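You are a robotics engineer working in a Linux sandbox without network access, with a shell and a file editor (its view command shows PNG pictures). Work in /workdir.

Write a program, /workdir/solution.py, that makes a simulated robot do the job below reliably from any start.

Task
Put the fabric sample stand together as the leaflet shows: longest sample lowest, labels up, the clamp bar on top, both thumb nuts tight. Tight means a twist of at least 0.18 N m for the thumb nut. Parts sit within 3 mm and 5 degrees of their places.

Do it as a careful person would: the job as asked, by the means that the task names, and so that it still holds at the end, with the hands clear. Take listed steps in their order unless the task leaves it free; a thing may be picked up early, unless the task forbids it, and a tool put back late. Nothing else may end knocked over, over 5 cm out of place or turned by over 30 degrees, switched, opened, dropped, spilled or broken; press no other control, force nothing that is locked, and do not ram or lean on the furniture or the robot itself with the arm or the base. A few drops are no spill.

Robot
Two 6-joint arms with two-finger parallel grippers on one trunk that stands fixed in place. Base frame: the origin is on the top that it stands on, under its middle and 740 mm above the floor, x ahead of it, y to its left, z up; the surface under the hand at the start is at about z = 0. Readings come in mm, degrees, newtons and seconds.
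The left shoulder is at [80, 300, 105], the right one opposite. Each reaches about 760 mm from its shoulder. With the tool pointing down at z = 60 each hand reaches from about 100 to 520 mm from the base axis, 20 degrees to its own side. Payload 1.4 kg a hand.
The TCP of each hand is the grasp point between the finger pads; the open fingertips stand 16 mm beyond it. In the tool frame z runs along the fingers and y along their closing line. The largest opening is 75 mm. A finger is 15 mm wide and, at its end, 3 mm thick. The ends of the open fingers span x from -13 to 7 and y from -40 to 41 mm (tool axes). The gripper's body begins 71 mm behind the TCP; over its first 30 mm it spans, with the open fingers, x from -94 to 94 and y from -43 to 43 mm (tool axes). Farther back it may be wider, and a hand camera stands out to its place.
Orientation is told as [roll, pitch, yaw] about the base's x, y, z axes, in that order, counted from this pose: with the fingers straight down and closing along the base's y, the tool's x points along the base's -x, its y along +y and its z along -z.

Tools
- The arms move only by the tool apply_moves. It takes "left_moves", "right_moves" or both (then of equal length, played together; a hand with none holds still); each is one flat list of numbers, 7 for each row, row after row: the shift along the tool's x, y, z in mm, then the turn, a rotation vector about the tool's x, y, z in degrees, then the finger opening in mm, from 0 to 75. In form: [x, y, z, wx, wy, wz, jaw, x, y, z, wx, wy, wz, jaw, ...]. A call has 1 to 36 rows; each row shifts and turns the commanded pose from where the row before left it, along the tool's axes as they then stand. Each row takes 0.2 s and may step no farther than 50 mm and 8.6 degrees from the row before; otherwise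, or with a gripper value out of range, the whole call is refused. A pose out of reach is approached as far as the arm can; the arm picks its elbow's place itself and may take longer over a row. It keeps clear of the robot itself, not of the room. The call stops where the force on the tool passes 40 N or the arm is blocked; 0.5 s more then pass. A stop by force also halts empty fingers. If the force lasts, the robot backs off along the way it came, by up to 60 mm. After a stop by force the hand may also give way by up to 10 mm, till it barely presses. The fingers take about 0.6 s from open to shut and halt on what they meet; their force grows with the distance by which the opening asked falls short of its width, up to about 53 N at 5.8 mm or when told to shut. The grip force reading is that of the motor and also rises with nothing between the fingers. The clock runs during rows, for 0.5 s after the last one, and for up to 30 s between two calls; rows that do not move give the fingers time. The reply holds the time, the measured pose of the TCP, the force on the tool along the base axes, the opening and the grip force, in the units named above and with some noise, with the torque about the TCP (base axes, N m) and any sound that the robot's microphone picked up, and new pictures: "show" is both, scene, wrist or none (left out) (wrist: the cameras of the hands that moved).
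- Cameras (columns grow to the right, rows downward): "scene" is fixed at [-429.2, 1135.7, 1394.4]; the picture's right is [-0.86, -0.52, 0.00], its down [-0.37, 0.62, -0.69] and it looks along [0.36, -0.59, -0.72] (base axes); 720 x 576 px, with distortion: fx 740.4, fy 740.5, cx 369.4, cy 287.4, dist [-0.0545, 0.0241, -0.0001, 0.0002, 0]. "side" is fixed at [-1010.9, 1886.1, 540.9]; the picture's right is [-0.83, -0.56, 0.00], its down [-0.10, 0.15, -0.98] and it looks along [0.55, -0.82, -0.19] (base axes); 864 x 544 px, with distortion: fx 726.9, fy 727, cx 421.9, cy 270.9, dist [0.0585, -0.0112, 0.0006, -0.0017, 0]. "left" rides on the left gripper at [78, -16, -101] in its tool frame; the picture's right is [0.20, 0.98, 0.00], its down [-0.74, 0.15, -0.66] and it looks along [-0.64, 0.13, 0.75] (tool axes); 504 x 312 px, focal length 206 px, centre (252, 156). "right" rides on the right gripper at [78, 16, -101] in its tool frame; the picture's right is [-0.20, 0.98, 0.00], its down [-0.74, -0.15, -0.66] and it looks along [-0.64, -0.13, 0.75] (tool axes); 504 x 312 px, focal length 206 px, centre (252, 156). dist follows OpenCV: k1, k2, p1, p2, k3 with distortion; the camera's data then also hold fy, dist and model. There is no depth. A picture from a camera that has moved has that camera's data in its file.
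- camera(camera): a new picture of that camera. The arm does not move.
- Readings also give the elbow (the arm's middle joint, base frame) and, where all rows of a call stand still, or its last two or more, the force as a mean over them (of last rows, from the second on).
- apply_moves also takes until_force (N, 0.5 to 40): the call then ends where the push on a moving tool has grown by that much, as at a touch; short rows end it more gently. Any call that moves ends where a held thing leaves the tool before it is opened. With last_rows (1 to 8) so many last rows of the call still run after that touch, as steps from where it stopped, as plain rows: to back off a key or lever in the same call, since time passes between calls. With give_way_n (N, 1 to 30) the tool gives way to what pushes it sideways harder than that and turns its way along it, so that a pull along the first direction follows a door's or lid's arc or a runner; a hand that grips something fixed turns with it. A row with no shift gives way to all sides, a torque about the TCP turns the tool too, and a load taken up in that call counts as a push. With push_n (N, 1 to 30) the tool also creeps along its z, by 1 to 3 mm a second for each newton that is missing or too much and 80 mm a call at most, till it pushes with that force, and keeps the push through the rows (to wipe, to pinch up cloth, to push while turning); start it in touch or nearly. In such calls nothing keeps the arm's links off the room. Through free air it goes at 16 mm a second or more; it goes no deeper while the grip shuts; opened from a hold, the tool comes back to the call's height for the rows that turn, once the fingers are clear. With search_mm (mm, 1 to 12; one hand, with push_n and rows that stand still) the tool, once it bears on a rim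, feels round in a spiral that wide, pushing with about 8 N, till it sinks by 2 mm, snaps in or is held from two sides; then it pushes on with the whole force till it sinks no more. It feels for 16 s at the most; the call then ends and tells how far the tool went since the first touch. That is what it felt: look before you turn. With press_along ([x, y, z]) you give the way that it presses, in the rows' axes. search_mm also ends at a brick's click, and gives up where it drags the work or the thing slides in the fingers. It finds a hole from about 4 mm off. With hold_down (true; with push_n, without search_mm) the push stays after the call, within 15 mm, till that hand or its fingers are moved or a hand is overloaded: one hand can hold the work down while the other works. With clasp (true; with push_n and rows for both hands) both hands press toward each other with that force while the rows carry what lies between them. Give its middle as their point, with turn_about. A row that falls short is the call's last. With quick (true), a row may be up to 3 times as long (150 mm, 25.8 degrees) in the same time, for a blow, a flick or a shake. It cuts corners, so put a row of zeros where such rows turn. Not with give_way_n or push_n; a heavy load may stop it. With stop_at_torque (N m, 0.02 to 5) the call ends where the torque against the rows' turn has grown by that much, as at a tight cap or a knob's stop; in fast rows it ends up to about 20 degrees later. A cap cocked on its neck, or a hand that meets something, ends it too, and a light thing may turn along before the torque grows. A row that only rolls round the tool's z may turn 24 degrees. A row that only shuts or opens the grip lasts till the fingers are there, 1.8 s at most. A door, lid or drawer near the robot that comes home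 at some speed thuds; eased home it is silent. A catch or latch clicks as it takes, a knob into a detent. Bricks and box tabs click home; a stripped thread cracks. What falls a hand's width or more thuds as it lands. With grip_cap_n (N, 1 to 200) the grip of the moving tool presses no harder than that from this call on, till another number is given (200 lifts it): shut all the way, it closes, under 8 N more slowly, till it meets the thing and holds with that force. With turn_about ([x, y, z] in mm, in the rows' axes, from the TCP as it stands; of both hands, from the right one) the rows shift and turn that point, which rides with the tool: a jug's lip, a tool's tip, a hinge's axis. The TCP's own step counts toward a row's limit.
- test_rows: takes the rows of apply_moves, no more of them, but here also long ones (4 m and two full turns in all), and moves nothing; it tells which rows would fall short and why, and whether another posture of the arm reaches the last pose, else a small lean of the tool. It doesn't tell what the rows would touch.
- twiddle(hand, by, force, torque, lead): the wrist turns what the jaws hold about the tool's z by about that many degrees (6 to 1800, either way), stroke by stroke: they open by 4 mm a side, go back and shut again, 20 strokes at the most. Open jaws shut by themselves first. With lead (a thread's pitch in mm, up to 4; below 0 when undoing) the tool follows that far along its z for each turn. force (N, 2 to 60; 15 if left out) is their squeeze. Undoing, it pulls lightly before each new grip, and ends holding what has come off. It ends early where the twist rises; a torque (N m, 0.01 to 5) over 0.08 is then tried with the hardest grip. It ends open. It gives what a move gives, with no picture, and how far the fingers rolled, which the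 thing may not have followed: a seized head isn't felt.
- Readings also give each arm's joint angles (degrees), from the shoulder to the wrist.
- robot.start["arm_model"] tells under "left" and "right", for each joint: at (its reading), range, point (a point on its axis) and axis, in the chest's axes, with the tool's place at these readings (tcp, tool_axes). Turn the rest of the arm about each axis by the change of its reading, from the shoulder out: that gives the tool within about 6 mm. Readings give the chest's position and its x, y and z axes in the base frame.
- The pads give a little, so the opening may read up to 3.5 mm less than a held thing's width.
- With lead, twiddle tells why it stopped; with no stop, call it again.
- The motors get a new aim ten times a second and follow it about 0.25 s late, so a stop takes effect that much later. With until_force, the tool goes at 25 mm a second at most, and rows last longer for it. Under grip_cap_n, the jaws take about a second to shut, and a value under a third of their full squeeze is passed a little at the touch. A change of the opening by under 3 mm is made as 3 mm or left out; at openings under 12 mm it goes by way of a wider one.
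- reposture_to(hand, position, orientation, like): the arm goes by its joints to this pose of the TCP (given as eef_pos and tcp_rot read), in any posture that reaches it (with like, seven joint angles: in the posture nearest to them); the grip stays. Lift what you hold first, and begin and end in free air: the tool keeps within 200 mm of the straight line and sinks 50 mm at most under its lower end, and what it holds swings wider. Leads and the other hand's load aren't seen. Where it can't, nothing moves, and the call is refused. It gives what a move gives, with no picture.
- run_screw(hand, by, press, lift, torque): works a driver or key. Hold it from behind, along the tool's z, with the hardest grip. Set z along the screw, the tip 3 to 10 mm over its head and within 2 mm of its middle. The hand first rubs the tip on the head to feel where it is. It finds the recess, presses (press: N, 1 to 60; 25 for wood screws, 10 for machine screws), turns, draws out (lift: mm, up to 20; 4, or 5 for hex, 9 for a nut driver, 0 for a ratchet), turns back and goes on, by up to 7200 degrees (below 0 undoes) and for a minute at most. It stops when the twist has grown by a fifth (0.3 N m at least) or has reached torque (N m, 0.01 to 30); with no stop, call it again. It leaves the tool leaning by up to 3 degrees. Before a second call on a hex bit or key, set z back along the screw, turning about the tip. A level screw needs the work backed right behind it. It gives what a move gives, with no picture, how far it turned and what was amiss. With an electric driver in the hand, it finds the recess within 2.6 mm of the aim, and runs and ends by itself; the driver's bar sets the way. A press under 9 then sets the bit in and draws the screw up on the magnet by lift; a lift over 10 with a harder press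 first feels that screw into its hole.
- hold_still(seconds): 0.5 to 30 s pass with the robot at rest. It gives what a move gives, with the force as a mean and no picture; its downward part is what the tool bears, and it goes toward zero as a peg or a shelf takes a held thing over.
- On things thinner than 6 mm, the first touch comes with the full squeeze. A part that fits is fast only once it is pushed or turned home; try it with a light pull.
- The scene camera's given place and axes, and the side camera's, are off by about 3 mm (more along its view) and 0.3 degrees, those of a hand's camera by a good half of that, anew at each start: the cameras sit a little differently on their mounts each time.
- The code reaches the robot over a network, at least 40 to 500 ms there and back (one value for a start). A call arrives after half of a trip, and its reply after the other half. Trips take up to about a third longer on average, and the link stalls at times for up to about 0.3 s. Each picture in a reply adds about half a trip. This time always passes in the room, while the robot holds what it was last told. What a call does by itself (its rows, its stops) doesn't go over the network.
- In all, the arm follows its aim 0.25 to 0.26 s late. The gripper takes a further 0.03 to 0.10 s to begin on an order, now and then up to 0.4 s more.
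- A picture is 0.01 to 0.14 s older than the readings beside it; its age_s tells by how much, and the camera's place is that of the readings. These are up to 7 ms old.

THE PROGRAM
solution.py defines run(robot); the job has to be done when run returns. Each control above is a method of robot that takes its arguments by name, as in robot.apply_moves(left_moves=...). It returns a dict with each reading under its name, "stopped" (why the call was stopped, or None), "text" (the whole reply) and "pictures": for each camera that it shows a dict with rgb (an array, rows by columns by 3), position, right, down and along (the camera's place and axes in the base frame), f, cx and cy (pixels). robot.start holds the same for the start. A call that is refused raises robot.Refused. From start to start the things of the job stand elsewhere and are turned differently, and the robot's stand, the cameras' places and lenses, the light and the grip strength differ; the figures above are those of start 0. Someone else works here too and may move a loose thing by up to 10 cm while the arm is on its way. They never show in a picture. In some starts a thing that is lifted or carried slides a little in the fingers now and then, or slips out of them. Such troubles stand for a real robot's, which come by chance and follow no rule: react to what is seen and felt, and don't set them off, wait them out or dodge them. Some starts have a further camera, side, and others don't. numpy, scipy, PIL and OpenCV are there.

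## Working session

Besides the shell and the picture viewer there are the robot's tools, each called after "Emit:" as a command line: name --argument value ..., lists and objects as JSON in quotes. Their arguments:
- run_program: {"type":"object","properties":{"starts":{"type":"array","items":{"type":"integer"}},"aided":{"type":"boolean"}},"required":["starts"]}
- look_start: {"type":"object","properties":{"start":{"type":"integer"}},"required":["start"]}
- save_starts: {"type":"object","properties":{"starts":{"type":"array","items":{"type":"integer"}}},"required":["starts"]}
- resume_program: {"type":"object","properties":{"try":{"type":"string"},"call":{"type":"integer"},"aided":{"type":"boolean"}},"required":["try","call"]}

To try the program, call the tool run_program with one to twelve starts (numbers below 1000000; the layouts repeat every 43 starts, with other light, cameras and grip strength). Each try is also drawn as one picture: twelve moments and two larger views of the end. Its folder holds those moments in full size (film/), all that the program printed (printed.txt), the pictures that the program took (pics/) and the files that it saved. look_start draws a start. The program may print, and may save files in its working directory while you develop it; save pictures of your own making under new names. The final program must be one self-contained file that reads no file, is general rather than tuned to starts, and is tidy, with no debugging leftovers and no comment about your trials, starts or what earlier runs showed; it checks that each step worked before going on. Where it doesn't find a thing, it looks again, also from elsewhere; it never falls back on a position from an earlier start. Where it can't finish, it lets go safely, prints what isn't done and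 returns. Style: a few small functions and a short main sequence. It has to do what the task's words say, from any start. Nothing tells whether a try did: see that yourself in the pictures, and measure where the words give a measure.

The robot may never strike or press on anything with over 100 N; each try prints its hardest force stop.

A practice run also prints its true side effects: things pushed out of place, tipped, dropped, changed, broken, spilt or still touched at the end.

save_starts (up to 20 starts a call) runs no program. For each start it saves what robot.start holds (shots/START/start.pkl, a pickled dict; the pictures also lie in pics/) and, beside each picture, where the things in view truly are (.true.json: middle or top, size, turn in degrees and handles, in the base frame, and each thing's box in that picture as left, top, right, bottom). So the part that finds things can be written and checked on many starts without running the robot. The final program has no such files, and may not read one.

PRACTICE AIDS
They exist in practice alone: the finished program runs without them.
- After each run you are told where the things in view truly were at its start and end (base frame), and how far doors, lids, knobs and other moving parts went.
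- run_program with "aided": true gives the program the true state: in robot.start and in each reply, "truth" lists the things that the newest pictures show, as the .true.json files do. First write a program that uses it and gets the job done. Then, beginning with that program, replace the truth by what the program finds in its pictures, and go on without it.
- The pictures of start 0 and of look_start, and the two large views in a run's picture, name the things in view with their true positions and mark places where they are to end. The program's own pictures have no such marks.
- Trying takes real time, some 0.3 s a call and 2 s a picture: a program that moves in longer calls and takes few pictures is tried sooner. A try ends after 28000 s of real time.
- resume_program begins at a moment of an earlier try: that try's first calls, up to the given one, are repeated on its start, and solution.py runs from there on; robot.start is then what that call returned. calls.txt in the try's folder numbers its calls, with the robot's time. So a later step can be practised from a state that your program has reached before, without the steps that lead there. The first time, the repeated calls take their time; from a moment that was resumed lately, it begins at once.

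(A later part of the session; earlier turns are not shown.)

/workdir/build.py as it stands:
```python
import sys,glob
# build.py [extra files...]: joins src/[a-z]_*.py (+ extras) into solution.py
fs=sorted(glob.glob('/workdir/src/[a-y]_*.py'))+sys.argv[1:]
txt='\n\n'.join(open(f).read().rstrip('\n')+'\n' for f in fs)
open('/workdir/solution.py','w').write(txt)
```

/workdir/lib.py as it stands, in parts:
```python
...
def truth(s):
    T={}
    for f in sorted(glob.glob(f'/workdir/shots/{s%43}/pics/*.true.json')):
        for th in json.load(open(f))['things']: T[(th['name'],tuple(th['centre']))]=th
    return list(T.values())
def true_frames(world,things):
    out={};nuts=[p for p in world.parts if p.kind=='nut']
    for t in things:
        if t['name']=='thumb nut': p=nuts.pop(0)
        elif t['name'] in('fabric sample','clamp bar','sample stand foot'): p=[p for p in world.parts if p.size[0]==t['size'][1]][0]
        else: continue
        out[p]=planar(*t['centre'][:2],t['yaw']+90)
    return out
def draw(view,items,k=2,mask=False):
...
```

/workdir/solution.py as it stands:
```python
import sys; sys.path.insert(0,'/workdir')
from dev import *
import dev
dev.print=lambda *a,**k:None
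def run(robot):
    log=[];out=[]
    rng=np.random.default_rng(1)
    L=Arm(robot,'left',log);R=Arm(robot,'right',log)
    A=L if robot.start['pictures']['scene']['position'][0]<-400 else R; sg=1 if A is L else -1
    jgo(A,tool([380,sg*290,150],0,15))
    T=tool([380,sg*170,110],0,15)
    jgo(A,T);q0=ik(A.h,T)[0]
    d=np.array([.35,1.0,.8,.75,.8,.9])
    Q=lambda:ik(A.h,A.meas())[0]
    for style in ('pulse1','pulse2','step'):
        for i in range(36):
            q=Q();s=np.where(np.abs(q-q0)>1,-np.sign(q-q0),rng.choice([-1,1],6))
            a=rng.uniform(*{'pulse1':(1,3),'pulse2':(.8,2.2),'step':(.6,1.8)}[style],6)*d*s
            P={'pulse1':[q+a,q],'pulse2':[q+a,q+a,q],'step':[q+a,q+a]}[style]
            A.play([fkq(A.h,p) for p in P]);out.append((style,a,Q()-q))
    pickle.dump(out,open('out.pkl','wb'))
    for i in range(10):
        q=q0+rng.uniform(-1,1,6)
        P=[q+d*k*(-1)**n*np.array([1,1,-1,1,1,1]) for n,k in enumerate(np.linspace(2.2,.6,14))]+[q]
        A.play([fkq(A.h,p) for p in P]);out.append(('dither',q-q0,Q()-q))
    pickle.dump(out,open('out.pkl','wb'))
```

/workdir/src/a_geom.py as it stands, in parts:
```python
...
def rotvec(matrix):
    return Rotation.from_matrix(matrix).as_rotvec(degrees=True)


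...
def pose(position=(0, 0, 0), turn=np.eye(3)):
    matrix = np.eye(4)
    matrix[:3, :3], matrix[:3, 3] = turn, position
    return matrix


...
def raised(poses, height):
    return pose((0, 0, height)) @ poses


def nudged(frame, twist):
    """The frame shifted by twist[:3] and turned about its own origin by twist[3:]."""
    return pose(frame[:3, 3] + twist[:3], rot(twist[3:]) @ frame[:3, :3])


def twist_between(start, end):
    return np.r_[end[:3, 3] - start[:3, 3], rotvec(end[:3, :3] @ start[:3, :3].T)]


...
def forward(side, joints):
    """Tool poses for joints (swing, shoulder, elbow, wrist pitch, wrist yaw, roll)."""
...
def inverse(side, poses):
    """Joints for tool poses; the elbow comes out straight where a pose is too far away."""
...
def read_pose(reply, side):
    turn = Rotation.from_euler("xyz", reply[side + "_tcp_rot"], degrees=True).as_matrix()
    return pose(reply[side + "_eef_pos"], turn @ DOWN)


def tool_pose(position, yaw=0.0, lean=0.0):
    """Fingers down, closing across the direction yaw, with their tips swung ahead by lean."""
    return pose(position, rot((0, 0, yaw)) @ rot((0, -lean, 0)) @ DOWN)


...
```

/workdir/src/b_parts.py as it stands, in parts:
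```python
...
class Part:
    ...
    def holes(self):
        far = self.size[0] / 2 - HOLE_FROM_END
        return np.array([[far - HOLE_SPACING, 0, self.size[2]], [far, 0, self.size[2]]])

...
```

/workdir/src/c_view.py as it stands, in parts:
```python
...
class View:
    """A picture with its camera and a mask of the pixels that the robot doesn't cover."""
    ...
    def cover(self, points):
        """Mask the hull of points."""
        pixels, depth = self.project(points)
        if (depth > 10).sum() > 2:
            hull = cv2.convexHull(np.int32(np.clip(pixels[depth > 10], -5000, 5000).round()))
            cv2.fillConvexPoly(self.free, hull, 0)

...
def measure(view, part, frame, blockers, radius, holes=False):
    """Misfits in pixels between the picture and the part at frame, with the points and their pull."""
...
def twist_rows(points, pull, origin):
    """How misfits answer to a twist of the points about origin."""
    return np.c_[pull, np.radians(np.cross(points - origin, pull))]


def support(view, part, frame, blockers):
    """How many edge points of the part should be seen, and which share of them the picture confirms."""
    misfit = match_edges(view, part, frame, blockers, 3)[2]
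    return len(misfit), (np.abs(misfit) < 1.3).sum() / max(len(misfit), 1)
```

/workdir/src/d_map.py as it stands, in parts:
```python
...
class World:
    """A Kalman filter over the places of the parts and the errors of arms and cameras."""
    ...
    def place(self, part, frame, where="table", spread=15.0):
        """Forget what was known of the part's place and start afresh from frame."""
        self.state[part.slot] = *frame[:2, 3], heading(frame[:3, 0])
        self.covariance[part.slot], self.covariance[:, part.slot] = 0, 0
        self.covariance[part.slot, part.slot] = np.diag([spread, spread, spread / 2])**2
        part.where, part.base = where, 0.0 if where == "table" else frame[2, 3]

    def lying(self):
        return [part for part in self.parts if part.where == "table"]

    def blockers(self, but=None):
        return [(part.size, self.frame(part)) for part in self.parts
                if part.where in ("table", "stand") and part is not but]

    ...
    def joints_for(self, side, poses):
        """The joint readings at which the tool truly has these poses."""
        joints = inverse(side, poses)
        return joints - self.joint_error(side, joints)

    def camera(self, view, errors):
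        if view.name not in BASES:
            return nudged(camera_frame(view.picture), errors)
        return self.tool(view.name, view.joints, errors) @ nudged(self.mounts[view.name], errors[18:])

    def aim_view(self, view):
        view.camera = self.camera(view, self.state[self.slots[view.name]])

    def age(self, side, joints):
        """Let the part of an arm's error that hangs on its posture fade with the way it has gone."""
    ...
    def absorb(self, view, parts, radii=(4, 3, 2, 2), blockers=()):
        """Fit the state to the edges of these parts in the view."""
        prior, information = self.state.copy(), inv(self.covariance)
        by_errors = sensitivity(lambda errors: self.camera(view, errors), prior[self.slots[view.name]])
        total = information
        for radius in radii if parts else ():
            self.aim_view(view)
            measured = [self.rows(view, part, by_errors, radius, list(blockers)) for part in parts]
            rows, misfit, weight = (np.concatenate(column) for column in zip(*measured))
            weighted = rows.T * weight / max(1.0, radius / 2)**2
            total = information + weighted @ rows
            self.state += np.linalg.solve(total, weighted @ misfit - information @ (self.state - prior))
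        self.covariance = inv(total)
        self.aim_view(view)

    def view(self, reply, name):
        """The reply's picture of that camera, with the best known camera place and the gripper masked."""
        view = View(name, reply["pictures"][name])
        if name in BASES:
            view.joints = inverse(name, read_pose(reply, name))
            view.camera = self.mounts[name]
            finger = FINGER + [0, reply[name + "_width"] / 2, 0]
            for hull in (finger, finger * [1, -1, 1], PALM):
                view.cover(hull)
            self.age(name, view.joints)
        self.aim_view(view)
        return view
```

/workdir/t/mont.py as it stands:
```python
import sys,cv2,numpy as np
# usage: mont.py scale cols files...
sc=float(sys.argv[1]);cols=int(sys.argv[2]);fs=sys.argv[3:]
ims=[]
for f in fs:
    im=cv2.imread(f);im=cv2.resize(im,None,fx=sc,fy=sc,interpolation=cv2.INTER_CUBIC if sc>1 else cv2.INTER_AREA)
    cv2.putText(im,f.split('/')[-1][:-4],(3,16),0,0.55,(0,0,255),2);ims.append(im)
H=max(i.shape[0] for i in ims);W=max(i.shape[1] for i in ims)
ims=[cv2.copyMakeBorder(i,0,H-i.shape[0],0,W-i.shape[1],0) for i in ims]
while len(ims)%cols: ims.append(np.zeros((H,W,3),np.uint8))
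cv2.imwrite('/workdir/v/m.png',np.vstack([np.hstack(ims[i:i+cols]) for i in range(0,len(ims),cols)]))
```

View /workdir/v/m.png

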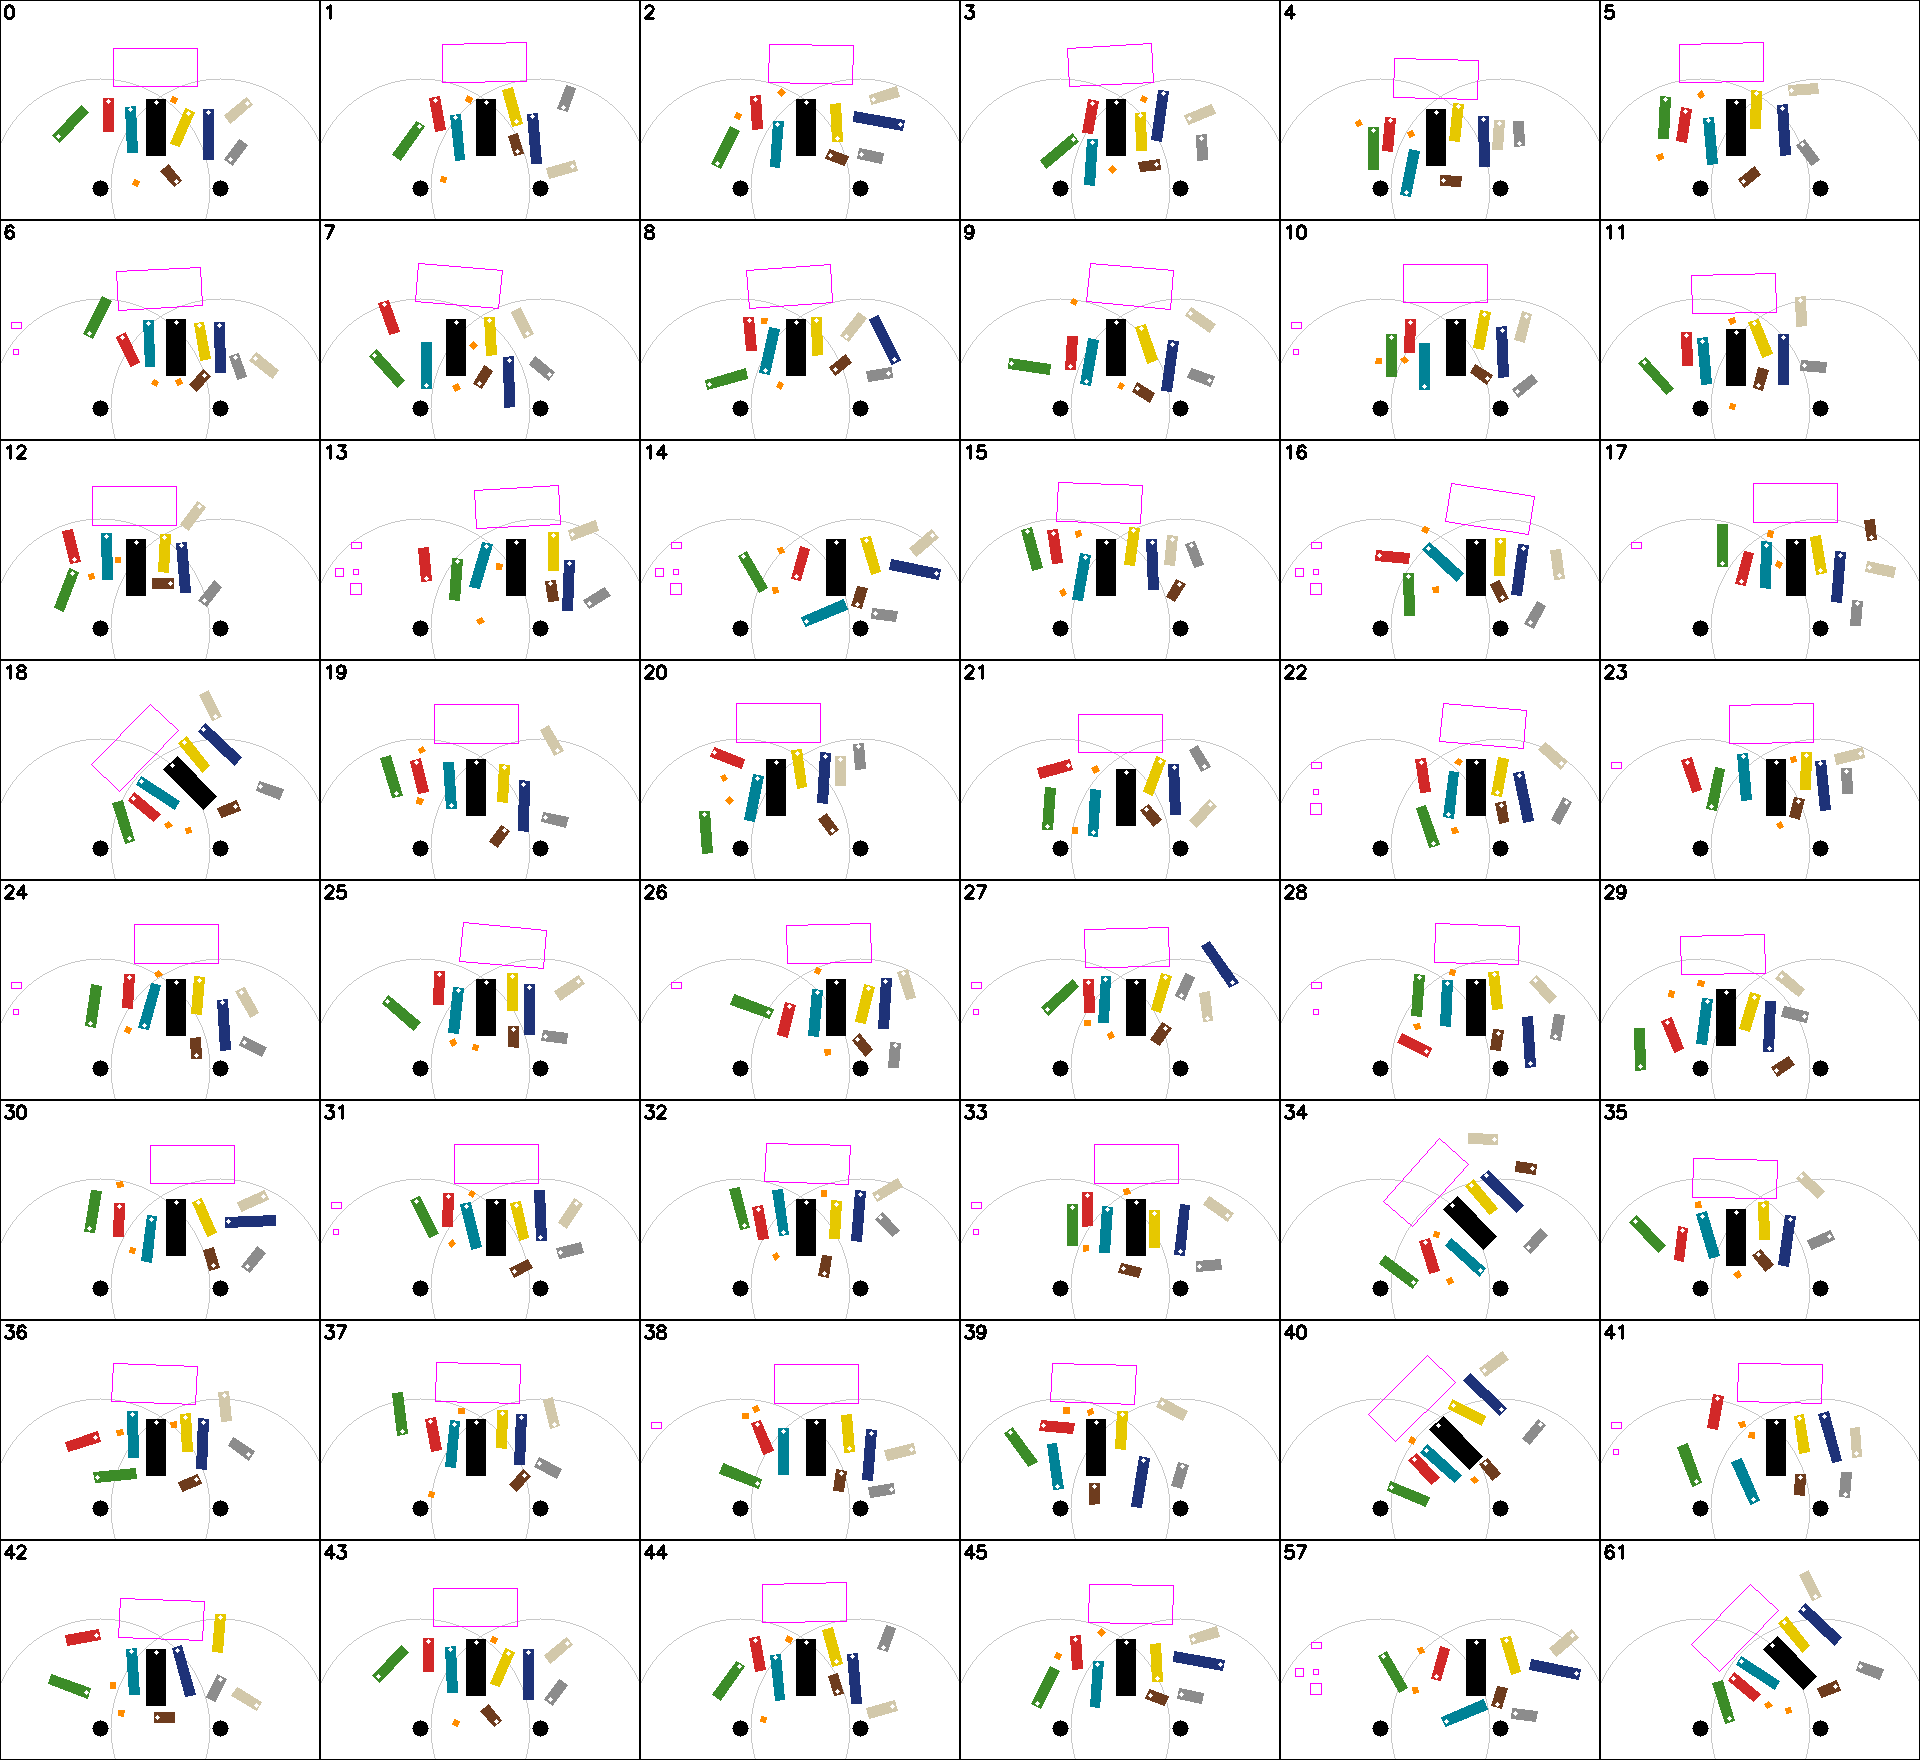

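```bash
cd /workdir && cat > src/e_arm.py <<'EOF'
# ---------------------------------------------------------------- the arms

DEAD_BAND = np.array([0.35, 1.0, 0.8, 0.75, 0.8, 0.9])
LEVERS = np.array([7.5, 7.0, 5.5, 4.2, 3.0, 1.6])


class Trouble(Exception):
    """A step didn't work."""


class Arm:
    """One arm, driven in joint space with a lead that makes up for the friction in its joints."""

    def __init__(self, robot, world, side):
        self.robot, self.world, self.side = robot, world, side
        self.reply = robot.start
        self.aim = self.joints
        self.bias, self.way = np.zeros(6), np.zeros(6)
        self.jaw = 75.0
        self.part = self.hold = None

    def reading(self, name):
        return self.reply[f"{self.side}_{name}"]

    @property
    def joints(self):
        return inverse(self.side, read_pose(self.reply, self.side))

    @property
    def tool(self):
        return self.world.tool(self.side, self.joints)

    @property
    def load(self):
        """The frame of the part in the hand."""
        return self.tool @ self.hold

    def rows_to(self, aim, step):
        for count in range(1, 200):
            poses = forward(self.side, np.linspace(self.aim, aim, count + 1))
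            changes = inv(poses[:-1]) @ poses[1:]
            shifts, turns = changes[:, :3, 3], rotvec(changes[:, :3, :3])
            if norm(shifts, axis=1).max() <= step and norm(turns, axis=1).max() <= 8.4:
                break
        self.aim = np.array(aim)
        return np.c_[shifts, turns, np.full(count, self.jaw)]

    def play(self, aims, step=45.0, rest=1, **options):
        """Send the command through these joint values."""
        rows = np.concatenate([self.rows_to(aim, step) for aim in [*aims, *[aims[-1]] * rest]])
        for chunk in np.array_split(rows, -(-len(rows) // 36)):
            self.reply = self.robot.apply_moves(**{self.side + "_moves": chunk.ravel().tolist()}, **options)
            if self.reply["stopped"] or "out of reach" in self.reply["text"]:
                self.aim = self.joints
                raise Trouble(f"the {self.side} arm was stopped")

    def move(self, path, step=45.0, free=True, **options):
        """Go through these joint readings; in free air, learn the lead from where the arm ends."""
        aims, start = [], self.joints
        for before, after in zip([start, *path], path):
            self.way = np.where(abs(after - before) * LEVERS > 0.25, np.sign(after - before), self.way)
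            aims.append(after + self.bias + self.way * DEAD_BAND)
        self.play(aims, step, **options)
        if free:
            self.bias += np.clip(path[-1] - self.joints, -0.6, 0.6) * (abs(path[-1] - start) * LEVERS > 0.25)

    def grip(self, jaw, **options):
        self.jaw = jaw
        self.play([self.aim], rest=2, **options)

    def look(self):
        self.reply = self.robot.camera(camera=self.side)
        return self.world.view(self.reply, self.side)
EOF
cat > devlog.py <<'EOF'
import pickle,time,sys
import numpy as np
class Logged:
    """wraps the robot, keeps every call and reply"""
    def __init__(s,robot,first=0):
        s._r=robot;s.start=robot.start;s.Refused=robot.Refused;s.log=[dict(name='start',kw={},reply=dict(robot.start))];s.n=first
        s.f=open('dbg.txt','w')
    def say(s,*a):
        print(f'[{s.n}]',*a,file=s.f,flush=True)
    def __getattr__(s,name):
        fn=getattr(s._r,name)
        def call(**kw):
            t=time.time();r=fn(**kw);s.n+=1
            s.log.append(dict(name=name,kw=kw,reply=dict(r),n=s.n,dt=time.time()-t))
            if r.get('stopped') or 'out of reach' in r['text']: s.say('STOP',r['stopped'],r['text'][:300])
            return r
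        return call
    def dump(s): pickle.dump(s.log,open('log.pkl','wb'))
EOF
python3 - <<'EOF'
import sys;sys.path.insert(0,'/workdir')
from lib import *
for lean in (10,15,20,25,30):
  for z in (20,110):
    T=tool_pose((407,20,z),0,lean)@pose((0,0,-16))
    print(lean,z,inverse('right',T))
EOF
cat runs/005_start0/calls.txt | head -5; python3 -c "
import pickle
l=pickle.load(open('/workdir/runs/005_start0/log.pkl','rb'))
print(l[3]['reply']['text']);print(l[3]['reply'].keys())"
```

```text
10 20 [ 41.74  48.85  54.53  69.12  -6.64 -41.3 ]
10 110 [ 41.74  59.52  13.77  99.21  -6.64 -41.3 ]
15 20 [ 43.07  43.77  63.56  61.6  -10.18 -42.08]
15 110 [ 43.07  49.12  33.21  86.6  -10.18 -42.08]
20 20 [ 44.47  39.48  71.32  54.64 -13.86 -42.69]
20 110 [ 44.47  41.35  47.57  76.53 -13.86 -42.69]
25 20 [ 45.92  35.79  78.26  47.97 -17.68 -43.11]
25 110 [ 45.92  35.79  57.72  68.52 -17.68 -43.11]
30 20 [ 47.43  32.61  84.61  41.44 -21.61 -43.31]
30 110 [ 47.43  31.24  66.16  61.27 -21.61 -43.31]
1 1.5 s apply_moves
2 4.0 s apply_moves
3 5.1 s apply_moves
4 6.2 s apply_moves
5 7.2 s apply_moves
clock: 5.1
left_eef_pos: [365.0, 18.1, 139.1]
left_tcp_rot: [-0.8, -20.0, -0.2]
left_ft_force: [-0.4, 0.6, -1.0]
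left_moment: [-0.04, -0.01, -0.03]
left_width: 75.0
left_finger_force: 0.1
left_joint angles: [44.0, 25.5, 0.0, 69.5, 69.8, 103.1, 41.9]
left_elbow: [156.0, 206.9, 342.9]
right_eef_pos: [397.8, -293.9, 125.6]
right_tcp_rot: [0.6, 0.4, -0.1]
right_ft_force: [-0.6, 1.3, -0.2]
right_moment: [0.0, -0.02, 0.01]
right_width: 75.0
right_finger_force: 0.1
right_joint angles: [0.6, 25.2, 0.0, 73.7, 81.6, 89.4, 0.8]
right_elbow: [192.2, -299.0, 343.8]
left joints allow a turn about the tool's z of: [170.0, -70.0]
chest position: [0.0, 0.0, 105.1]
chest axes: [[1.0, 0.0, 0.0], [0.0, 1.0, 0.0], [0.0, 0.0, 1.0]]
dict_keys(['stopped', 'text', 'clock', 'left_eef_pos', 'left_tcp_rot', 'left_ft_force', 'left_moment', 'left_width', 'left_finger_force', 'left_joint angles', 'left_elbow', 'right_eef_pos', 'right_tcp_rot', 'right_ft_force', 'right_moment', 'right_width', 'right_finger_force', 'right_joint angles', 'right_elbow', "left joints allow a turn about the tool's z of", 'chest position', 'chest axes', 'pictures'])
```

```bash
cd /workdir && cat >> src/d_map.py <<'EOF'


def fit_hold(view, part, tool, hold, radii=(8, 6, 4, 3, 2, 2)):
    """The part's frame in the tool's, from its edges and holes in the hand's picture."""
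    frame, moved = tool @ hold, np.zeros(6)
    axes = np.kron(np.eye(2), frame[:3, :3])
    information = axes @ np.diag(HOLD_ERROR**-2) @ axes.T
    pivot = tool[:3, 3] + FINGERTIP * tool[:3, 2]
    for radius in radii:
        points, pull, misfit, weight = measure(view, part, frame, [], radius, holes=part.kind != "nut")
        rows = twist_rows(points, pull, pivot)
        weighted = rows.T * weight / max(1.0, radius / 2)**2
        change = np.linalg.solve(information + weighted @ rows, weighted @ misfit - information @ moved)
        frame, moved = nudged(pose(pivot), change) @ pose(-pivot) @ frame, moved + change
    return inv(tool) @ frame
EOF
sed -i 's/^MID_JOINTS = .*/&\nHOLD_ERROR = np.array([5.0, 1.5, 2.0, 2.0, 3.0, 2.0])/' src/d_map.py
mkdir -p x && cat > x/e1.py <<'EOF'
import sys;sys.path.insert(0,'/workdir')
import lib,pickle
from devlog import Logged
np.set_printoptions(precision=2,suppress=True,linewidth=170)
def grasp(along,lean,flip=0): return tool_pose((along,0,0),flip,lean)@pose((0,0,-FINGERTIP))
def line(arm,A,B,n=3):
    tw=twist_between(A,B)
    return [arm.world.joints_for(arm.side,nudged(A,tw*k/n)) for k in range(1,n+1)]
def survey(R,arm,radii=(4,3,2,2),tag=''):
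    w=arm.world;v=arm.look()
    near=[p for p in w.lying() if norm(w.frame(p)[:3,3]-v.camera[:3,3])<480]
    bl=[]
    if arm.part:
        h0=arm.hold;arm.hold=fit_hold(v,arm.part,arm.tool,arm.hold)
        R.say('hold change',twist_between(arm.tool@h0,arm.load),support(v,arm.part,arm.load,[]))
        bl=[(arm.part.size,arm.load)]
    T0=arm.tool
    w.absorb(v,near,radii,bl)
    R.say('tool change',twist_between(T0,arm.tool),[(p.name[:4],*np.round(support(v,p,w.frame(p),w.blockers(p)+bl),2).tolist()) for p in near])
    it=[(p,w.frame(p)) for p in near]+([(arm.part,arm.load)] if arm.part else [])
    cv2.imwrite(f'd{R.n:03d}{tag}.png',lib.draw(v,it,2,True)[...,::-1])
    return v
def settle(R,arm,T,tol=0.35,n=10):
    q=arm.world.joints_for(arm.side,T)
    for i in range(n):
        e=q-arm.joints
        R.say('  settle',e,twist_between(arm.tool,T))
        if (abs(e)*LEVERS<tol*np.array([1,3,1,1,1,1])).all(): break
        arm.move([q])
def run(robot):
    R=Logged(robot)
    try: main(R)
    finally: R.dump()
def main(R):
    w=World(R.start)
    for p,F in lib.true_frames(w,lib.truth(0)).items(): w.place(p,F,spread=1.0)
    arms={s:Arm(R,w,s) for s in BASES}
    for k,(side,along,lean) in enumerate([('right',45,25),('left',60,25)]):
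        a=arms[side];p=w.parts[1+k];G=grasp(along,lean)
        a.move([w.joints_for(side,raised(w.frame(p)@G,110))]);survey(R,a,(16,12,8,5,3,2,2))
        a.move(line(a,a.tool,raised(w.frame(p)@G,30)));survey(R,a)
        T=w.frame(p)@G
        settle(R,a,raised(T,20),0.8,3)
        for z in (10,5,2,0,-2,-4,-6):
            a.move([w.joints_for(side,raised(T,z))],free=z>5);R.say('down',z,twist_between(T,a.tool),a.reading('ft_force'))
        a.grip(0);R.say('grip',a.reading('width'),a.reading('finger_force'),twist_between(T,a.tool))
        a.part,a.hold=p,inv(a.tool)@w.frame(p);p.where='hand'
        survey(R,a)
        a.move(line(a,T,raised(T,115)));survey(R,a)
        goal=w.frame(w.foot)@pose((POSTS[1,0]-p.holes[1,0],0,0))
        sg=1 if side=='left' else -1
        a.move([w.joints_for(side,pose((0,sg*70,112))@goal@inv(a.hold))]);survey(R,a)
        goal=w.frame(w.foot)@pose((POSTS[1,0]-p.holes[1,0],0,0))
        a.move([w.joints_for(side,raised(goal,108)@inv(a.hold))])
        settle(R,a,raised(goal,103)@inv(a.hold))
        a.look()
        for z in (100,98,96,94,92,88):
            a.move([w.joints_for(side,raised(goal,z)@inv(a.hold))],free=False);R.say('ins',z,twist_between(goal,a.load),a.reading('ft_force'))
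        a.look()
        if a.load[2,3]<93:
            for z in (70,50,35,20+8*k,15+8*k):
                a.move([w.joints_for(side,raised(goal,z)@inv(a.hold))],free=False);R.say('ins',z,twist_between(goal,a.load),a.reading('ft_force'))
            a.look();a.grip(70);a.part=None
        T=a.tool;a.move(line(a,T,raised(T,115-T[2,3]+25)));a.look()
        a.move([inverse(side,tool_pose((380,sg*290,135),0,10))])
EOF
python3 build.py x/e1.py
```

```text
(no output)
```

Emit:
run_program --starts '[0]'

```text
start 0: the program crashed; ended at 2 s after 2 calls; force stops 0; side effects: none; picture: runs/008_start0/film.png
truly, at the start (base frame, mm): fabric sample middle [326.0, -241.0, 4.0], turned -90.0 degrees; fabric sample middle [351.0, 142.0, 4.0], turned -87.0 degrees; fabric sample middle [382.0, 447.0, 4.0], turned 46.0 degrees; fabric sample middle [361.0, -112.0, 4.0], turned -113.0 degrees; fabric sample middle [425.0, 258.0, 4.0], turned -91.0 degrees; fabric sample middle [448.0, -393.0, 4.0], turned -140.0 degrees; fabric sample middle [239.0, -382.0, 4.0], turned 53.0 degrees; clamp bar middle [121.0, -56.0, 5.0], turned 132.0 degrees; thumb nut middle [84.0, 121.0, 9.0], turned -24.0 degrees; thumb nut middle [500.0, -70.0, 9.0], turned -24.0 degrees; sample stand foot middle [365.0, 20.0, 49.0], turned -90.0 degrees; sample stand leaflet middle [662.0, 22.0, 133.0], turned -90.0 degrees
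truly, at the end (base frame, mm): fabric sample middle [326.0, -241.0, 4.0], turned -90.0 degrees; fabric sample middle [351.0, 142.0, 4.0], turned -87.0 degrees; fabric sample middle [382.0, 447.0, 4.0], turned 46.0 degrees; fabric sample middle [361.0, -112.0, 4.0], turned -113.0 degrees; fabric sample middle [425.0, 258.0, 4.0], turned -91.0 degrees; fabric sample middle [448.0, -393.0, 4.0], turned -140.0 degrees; fabric sample middle [239.0, -382.0, 4.0], turned 53.0 degrees; clamp bar middle [121.0, -56.0, 5.0], turned 132.0 degrees; thumb nut middle [84.0, 121.0, 9.0], turned -24.0 degrees; thumb nut middle [500.0, -70.0, 9.0], turned -24.0 degrees; sample stand foot middle [365.0, 20.0, 49.0], turned -90.0 degrees; sample stand leaflet middle [662.0, 22.0, 133.0], turned -90.0 degrees
Traceback (most recent call last):
  File "solution.py", line 582, in run
    try: main(R)
         ~~~~^^^
  File "solution.py", line 590, in main
    a.move([w.joints_for(side,raised(w.frame(p)@G,110))]);survey(R,a,(16,12,8,5,3,2,2))
                                                          ~~~~~~^^^^^^^^^^^^^^^^^^^^^^^
  File "solution.py", line 560, in survey
    w=arm.world;v=arm.look()
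                  ~~~~~~~~^^
  File "solution.py", line 548, in look
    return self.world.view(self.reply, self.side)
           ~~~~~~~~~~~~~~~^^^^^^^^^^^^^^^^^^^^^^^
  File "solution.py", line 451, in view
    view.joints = inverse(name, read_pose(reply, name))
                                ~~~~~~~~~^^^^^^^^^^^^^
  File "solution.py", line 117, in read_pose
    turn = Rotation.from_euler("xyz", reply[side + "_tcp_rot"], degrees=True).as_matrix()
                                      ~~~~~^^^^^^^^^^^^^^^^^^^
KeyError: 'right_tcp_rot'
```

```bash
cd /workdir && python3 -c "
import pickle
l=pickle.load(open('runs/008_start0/log.pkl','rb'))
r=l[2]['reply'];print(r['text'],r.keys(),{k:v for k,v in r['pictures']['right'].items() if k!='rgb'});print(l[1]['reply']['text'])"
```

```text
taken dict_keys(['stopped', 'text', 'taken', 'pictures']) {'position': array([ 249.5, -224.7,  183.7]), 'right': array([0.1854, 0.979 , 0.0849]), 'down': array([ 0.3957, -0.1534,  0.9056]), 'along': array([ 0.8995, -0.1343, -0.4158]), 'f': 205.6, 'cx': 252.0, 'cy': 156.0, 'age_s': 0.018}
clock: 1.7
left_eef_pos: [398.0, 294.2, 127.5]
left_tcp_rot: [-0.6, 0.1, 0.1]
left_ft_force: [0.3, 0.0, -0.6]
left_moment: [0.01, -0.01, -0.01]
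left_width: 75.0
left_finger_force: 0.0
left_joint angles: [0.6, 25.0, 0.0, 73.5, 81.7, 89.4, 0.7]
left_elbow: [191.1, 299.0, 344.2]
right_eef_pos: [361.0, -241.2, 124.6]
right_tcp_rot: [-0.1, -24.4, 0.1]
right_ft_force: [1.1, -0.1, 1.3]
right_moment: [-0.01, 0.02, 0.03]
right_width: 75.0
right_finger_force: 0.1
right_joint angles: [12.2, -5.1, 0.0, 110.3, 50.9, 95.1, 11.1]
right_elbow: [57.0, -301.1, 368.1]
right joints allow a turn about the tool's z of: [110.0, -140.0]
chest position: [0.0, 0.0, 105.1]
chest axes: [[1.0, 0.0, 0.0], [0.0, 1.0, 0.0], [0.0, 0.0, 1.0]]
```

```bash
cd /workdir && python3 - <<'EOF'
import re
s=open('src/d_map.py').read()
old=s[s.index("    def view(self, reply, name):"):s.index("        self.aim_view(view)\n        return view")]
new='''    def view(self, name, picture, opening=0.0):
        """The picture with the best known place of its camera and with the gripper masked."""
        view = View(name, picture)
        if name in BASES:
            view.joints = inverse(name, view.camera @ inv(self.mounts[name]))
            view.camera = self.mounts[name]
            finger = FINGER + [0, opening / 2, 0]
            for hull in (finger, finger * [1, -1, 1], PALM):
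                view.cover(hull)
            self.age(name, view.joints)
'''
open('src/d_map.py','w').write(s.replace(old,new))
s=open('src/e_arm.py').read()
s=s.replace('''        self.reply = self.robot.camera(camera=self.side)
        return self.world.view(self.reply, self.side)''','''        picture = self.robot.camera(camera=self.side)["pictures"][self.side]
        return self.world.view(self.side, picture, self.reading("width"))''')
open('src/e_arm.py','w').write(s)
EOF
python3 build.py x/e1.py
```

```text
(no output)
```

Emit:
run_program --starts '[0]' --aided true

```text
start 0: the program ran to its end; ended at 87 s after 84 calls; force stops 0; side effects: samples blue is still touched; samples teal is still touched; picture: runs/009_start0/film.png
truly, at the start (base frame, mm): fabric sample middle [326.0, -241.0, 4.0], turned -90.0 degrees; fabric sample middle [351.0, 142.0, 4.0], turned -87.0 degrees; fabric sample middle [382.0, 447.0, 4.0], turned 46.0 degrees; fabric sample middle [361.0, -112.0, 4.0], turned -113.0 degrees; fabric sample middle [425.0, 258.0, 4.0], turned -91.0 degrees; fabric sample middle [448.0, -393.0, 4.0], turned -140.0 degrees; fabric sample middle [239.0, -382.0, 4.0], turned 53.0 degrees; clamp bar middle [121.0, -56.0, 5.0], turned 132.0 degrees; thumb nut middle [84.0, 121.0, 9.0], turned -24.0 degrees; thumb nut middle [500.0, -70.0, 9.0], turned -24.0 degrees; sample stand foot middle [365.0, 20.0, 49.0], turned -90.0 degrees; sample stand leaflet middle [662.0, 22.0, 133.0], turned -90.0 degrees
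truly, at the end (base frame, mm): fabric sample middle [332.0, -290.0, 130.0], turned -90.0 degrees; fabric sample middle [324.0, 297.0, 137.0], turned -94.0 degrees; fabric sample middle [382.0, 447.0, 4.0], turned 46.0 degrees; fabric sample middle [361.0, -112.0, 4.0], turned -113.0 degrees; fabric sample middle [425.0, 258.0, 4.0], turned -91.0 degrees; fabric sample middle [448.0, -393.0, 4.0], turned -140.0 degrees; fabric sample middle [239.0, -382.0, 4.0], turned 53.0 degrees; clamp bar middle [121.0, -56.0, 5.0], turned 132.0 degrees; thumb nut middle [84.0, 121.0, 9.0], turned -24.0 degrees; thumb nut middle [500.0, -70.0, 9.0], turned -24.0 degrees; sample stand foot middle [365.0, 20.0, 49.0], turned -90.0 degrees; sample stand leaflet middle [662.0, 22.0, 133.0], turned -90.0 degrees
```

```bash
cd /workdir && cat runs/009_start0/dbg.txt; ls runs/009_start0; python3 t/mont.py 0.75 2 $(ls runs/009_start0/d0*.png | head -6)
```

```text
[2] tool change [-3.21 -0.58  2.56  0.34 -0.01 -0.23] [('foot', 54.0, 0.69), ('navy', 47.0, 1.0), ('teal', 0.0, 0.0), ('yell', 50.0, 0.9), ('beig', 99.0, 0.64), ('grey', 2.0, 0.5), ('clam', 0.0, 0.0), ('firs', 0.0, 0.0), ('seco', 30.0, 0.7)]
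[4] tool change [-0.91  0.5   0.08  0.12 -0.11  0.23] [('foot', 24.0, 0.54), ('navy', 59.0, 0.93), ('teal', 0.0, 0.0), ('yell', 56.0, 0.86), ('beig', 69.0, 0.46), ('grey', 0.0, 0.0), ('clam', 0.0, 0.0), ('firs', 0.0, 0.0), ('seco', 30.0, 0.63)]
[4]   settle [ 0.27  0.75  1.48 -2.31 -0.09  0.28] [-0.11  1.02 -8.98 -0.18 -0.09  0.49]
[5]   settle [-0.05  0.1  -0.14  0.59 -0.07 -0.84] [-1.59 -0.17 -0.39  0.19  0.52 -0.84]
[6]   settle [ 0.21  0.09 -0.08  0.2  -0.01 -0.15] [-0.69  1.11 -0.29  0.01  0.21  0.07]
[8] down 10 [-0.81  0.01  9.51  0.09  0.09  0.37] [0.1, 0.8, 1.4]
[9] down 5 [ 1.14  1.8   5.53  0.35 -0.4  -0.3 ] [-0.2, 0.1, 1.0]
[10] down 2 [ 1.65 -0.88  4.63 -0.01 -0.5  -0.57] [-1.2, 0.6, 6.0]
[11] down 0 [ 1.05  1.6   4.63  0.17 -0.4   0.01] [-2.8, 0.6, 7.3]
[12] down -2 [ 1.15 -0.09  4.43  0.08 -0.4  -0.23] [-2.4, 1.7, 8.1]
[13] down -4 [ 1.25  1.5   4.44  0.08 -0.4   0.17] [-4.2, 0.8, 9.8]
[14] down -6 [ 1.15  0.21  4.33 -0.01 -0.4  -0.07] [-4.0, 1.3, 11.5]
[15] grip 48.8 53.1 [ 3.06 -0.19  4.13 -0.01 -0.91  0.03]
[16] hold change [ 1.58  0.53 -0.28  0.23  0.48 -0.02] (40, np.float64(0.975))
[16] tool change [-0.22 -0.81  0.2  -0.15 -0.1  -0.08] [('foot', 18.0, 0.39), ('teal', 0.0, 0.0), ('yell', 58.0, 0.91), ('beig', 72.0, 0.57), ('grey', 0.0, 0.0), ('clam', 0.0, 0.0), ('firs', 0.0, 0.0), ('seco', 30.0, 0.7)]
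[18] hold change [-1.82 -0.45 -0.34 -0.19  0.35 -0.  ] (40, np.float64(0.975))
[18] tool change [ 0.28 -0.67 -0.22 -0.05 -0.04 -0.15] [('foot', 47.0, 0.6), ('teal', 0.0, 0.0), ('yell', 42.0, 0.79), ('beig', 86.0, 0.63), ('grey', 0.0, 0.0), ('clam', 0.0, 0.0), ('firs', 0.0, 0.0), ('seco', 30.0, 0.87)]
[20] hold change [ 1.62  0.36  0.79  0.41 -0.61 -0.23] (40, np.float64(0.85))
[20] tool change [ 0.06  1.03 -1.21  0.    0.06  0.02] [('foot', 30.0, 0.6), ('teal', 29.0, 0.14), ('yell', 12.0, 0.42), ('red ', 2.0, 0.5), ('beig', 56.0, 0.93), ('grey', 0.0, 0.0), ('clam', 0.0, 0.0), ('firs', 0.0, 0.0), ('seco', 0.0, 0.0)]
[21]   settle [ 0.09  0.18  0.51 -0.56  0.16 -0.3 ] [-0.36  1.53 -3.6   0.14  0.19 -0.14]
[22]   settle [ 0.09 -0.4   0.81 -1.06  0.2   0.2 ] [ 0.12  1.9  -0.32  0.51 -0.31  0.34]
[23]   settle [ 0.14 -0.2   0.61 -0.74 -0.1  -0.57] [ 0.03  1.71 -0.92  0.42 -0.3  -0.41]
[24]   settle [ 0.09  0.09  0.06  0.02 -0.19  0.13] [-0.27 -0.18 -0.92 -0.3  -0.02  0.14]
[25]   settle [ 0.03 -0.03  0.05  0.12  0.13  0.46] [-0.88 -0.38 -0.12 -0.21  0.18  0.49]
[26]   settle [-0.08 -0.18  0.24 -0.02  0.09  0.14] [-0.29 -0.99  0.17 -0.03  0.09  0.08]
[27]   settle [ 0.21  0.06 -0.01  0.19  0.03 -0.28] [-1.77  1.02 -0.62 -0.03  0.19 -0.02]
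[28]   settle [-0.12  0.07 -0.21  0.37 -0.1  -0.25] [ 0.32 -1.28  0.28 -0.12  0.09 -0.37]
[29]   settle [ 0.2  -0.05  0.03  0.11  0.17  0.59] [-1.88  0.71  0.08 -0.21  0.18  0.79]
[30]   settle [-0.16  0.08  0.03  0.06 -0.05 -0.28] [ 0.72 -1.07 -0.81 -0.03  0.09 -0.43]
[33] ins 100 [ -0.69   1.33 103.47   0.39  -0.09   0.  ] [2.4, 1.1, 4.1]
[34] ins 98 [  1.68  -1.03 102.42   0.03  -0.3    0.23] [-1.3, 2.3, 5.5]
[35] ins 96 [  0.32   0.46 101.93  -0.05  -0.7    0.18] [0.0, 0.4, 8.4]
[36] ins 94 [  0.94   0.03 101.75   0.3   -0.79  -0.04] [-1.4, 0.8, 7.1]
[37] ins 92 [  0.94   0.1  101.65   0.3   -0.79  -0.14] [-0.3, 0.7, 9.8]
[38] ins 88 [  1.06   0.11 101.15   0.75  -1.19  -0.11] [-1.7, 0.8, 11.3]
[44] tool change [-1.11  3.41 -0.77  1.13  0.51 -3.53] [('foot', 68.0, 0.71), ('teal', 38.0, 0.92), ('gree', 48.0, 0.85), ('yell', 0.0, 0.0), ('red ', 85.0, 0.92), ('clam', 0.0, 0.0), ('firs', 0.0, 0.0), ('seco', 30.0, 0.63)]
[46] tool change [ 0.5  -0.26  0.4   0.02 -0.02 -0.05] [('foot', 58.0, 0.53), ('teal', 51.0, 0.98), ('gree', 41.0, 0.93), ('yell', 0.0, 0.0), ('red ', 67.0, 0.88), ('clam', 0.0, 0.0), ('firs', 0.0, 0.0), ('seco', 4.0, 1.0)]
[46]   settle [-0.44  0.6   1.32 -2.6  -0.17 -0.19] [ 1.05 -4.13 -8.04 -0.37 -0.54 -0.67]
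[47]   settle [-0.02  0.01  0.17  0.34  0.28  0.71] [-1.84  1.14 -1.21  0.17  0.34  0.73]
[48]   settle [ 0.03 -0.03 -0.37  0.71 -0.33 -0.64] [-1.07  0.15  1.3   0.14  0.43 -0.67]
[50] down 10 [-0.62 -0.26 12.41 -0.27 -0.15  0.43] [0.6, 0.0, 1.0]
[51] down 5 [ 0.82  0.55  5.14  0.55 -0.25 -0.29] [0.2, -0.1, 0.6]
[52] down 2 [1.3  1.84 2.84 0.16 0.   0.04] [-0.4, 0.8, 2.8]
[53] down 0 [ 0.51 -0.45  2.43  0.16  0.   -0.16] [-1.0, 2.5, 5.7]
[54] down -2 [1.1  1.54 2.54 0.16 0.   0.14] [-1.6, 1.6, 7.3]
[55] down -4 [ 0.62 -0.25  2.43  0.07 -0.01 -0.2 ] [-1.8, 2.3, 9.6]
[56] down -6 [ 0.52 -0.35  2.33  0.07 -0.01 -0.2 ] [-2.1, 2.3, 11.0]
[57] grip 48.8 53.0 [ 1.91 -0.35  2.12 -0.06 -0.43  0.01]
[58] hold change [-1.1  -2.11  0.11  0.    0.42 -0.19] (33, np.float64(0.9393939393939394))
[58] tool change [-0.19  1.09  0.45  0.28 -0.    0.07] [('foot', 64.0, 0.5), ('gree', 35.0, 0.91), ('yell', 0.0, 0.0), ('red ', 61.0, 0.9), ('clam', 0.0, 0.0), ('firs', 0.0, 0.0), ('seco', 0.0, 0.0)]
[60] hold change [ 0.35  0.02 -0.   -0.2  -0.02 -0.15] (33, np.float64(0.9393939393939394))
[60] tool change [ 0.26  0.79 -0.43 -0.01  0.05  0.34] [('foot', 57.0, 0.6), ('gree', 50.0, 0.82), ('yell', 0.0, 0.0), ('red ', 33.0, 1.0), ('clam', 0.0, 0.0), ('firs', 0.0, 0.0), ('seco', 30.0, 0.8)]
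[62] hold change [ 0.04 -0.02  0.36  0.22  0.01  0.27] (33, np.float64(0.8787878787878788))
[62] tool change [ 0.04 -0.56  0.09 -0.08 -0.02 -0.06] [('foot', 25.0, 0.88), ('gree', 21.0, 0.76), ('yell', 0.0, 0.0), ('red ', 73.0, 0.9), ('clam', 0.0, 0.0), ('firs', 0.0, 0.0), ('seco', 30.0, 0.87)]
[63]   settle [-0.21  0.13  1.22 -1.14  0.23  0.43] [-0.34 -1.41 -6.32  0.11  0.03  0.26]
[64]   settle [-0.07  0.04  0.14 -0.35 -0.06  0.02] [ 0.28 -1.21 -0.74 -0.16 -0.1  -0.08]
[65]   settle [ 0.   -0.64  0.15 -0.2  -0.19 -0.39] [-0.21 -0.22  4.24 -0.41 -0.42 -0.41]
[66]   settle [-0.06 -0.48  0.1  -0.14  0.33  0.25] [ 0.36  0.09  3.44 -0.21 -0.6   0.28]
[67]   settle [-0.02  0.13  0.12  0.08 -0.31 -0.59] [-1.2   0.08 -1.8   0.24  0.44 -0.66]
[68]   settle [0.01 0.05 0.03 0.07 0.49 0.75] [ 0.62  0.89 -0.43  0.12 -0.17  0.86]
[69]   settle [ 0.04  0.15 -0.18  0.16 -0.35 -0.34] [-0.41 -0.31 -0.52 -0.01  0.32 -0.39]
[70]   settle [-0.27 -0.05  0.15 -0.4  -0.04  0.24] [-0.52 -2.71 -0.05 -0.33 -0.21 -0.06]
[71]   settle [ 0.29  0.14 -0.01 -0.21  0.3  -0.74] [ 2.67  2.49 -0.71  0.48 -0.25 -0.27]
[72]   settle [-0.16 -0.04 -0.2   0.41 -0.12  0.65] [-1.75 -1.22  0.97 -0.26  0.2   0.38]
[75] ins 100 [-0.69  2.64 99.98  0.41  0.32 -0.22] [-0.7, -0.6, 3.8]
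[76] ins 98 [ -1.66   0.63 100.54   0.09  -0.1   -0.1 ] [1.7, -2.1, 2.7]
[77] ins 96 [-0.73  1.85 99.54 -0.02  0.09  0.16] [1.0, 0.1, 6.6]
[78] ins 94 [-2.02 -0.16 99.54 -0.02  0.09 -0.14] [-0.6, -0.5, 6.5]
[79] ins 92 [-0.77  1.69 99.02 -0.18 -0.12  0.17] [-1.3, 0.8, 8.3]
[80] ins 88 [-1.89 -0.06 98.9  -0.43 -0.34 -0.16] [-0.9, 0.5, 9.5]
calls.txt
d002.png
d004.png
d016.png
d018.png
d020.png
d044.png
d046.png
d058.png
d060.png
d062.png
dbg.txt
film
film.png
log.pkl
pics
printed.txt
solution.py
```

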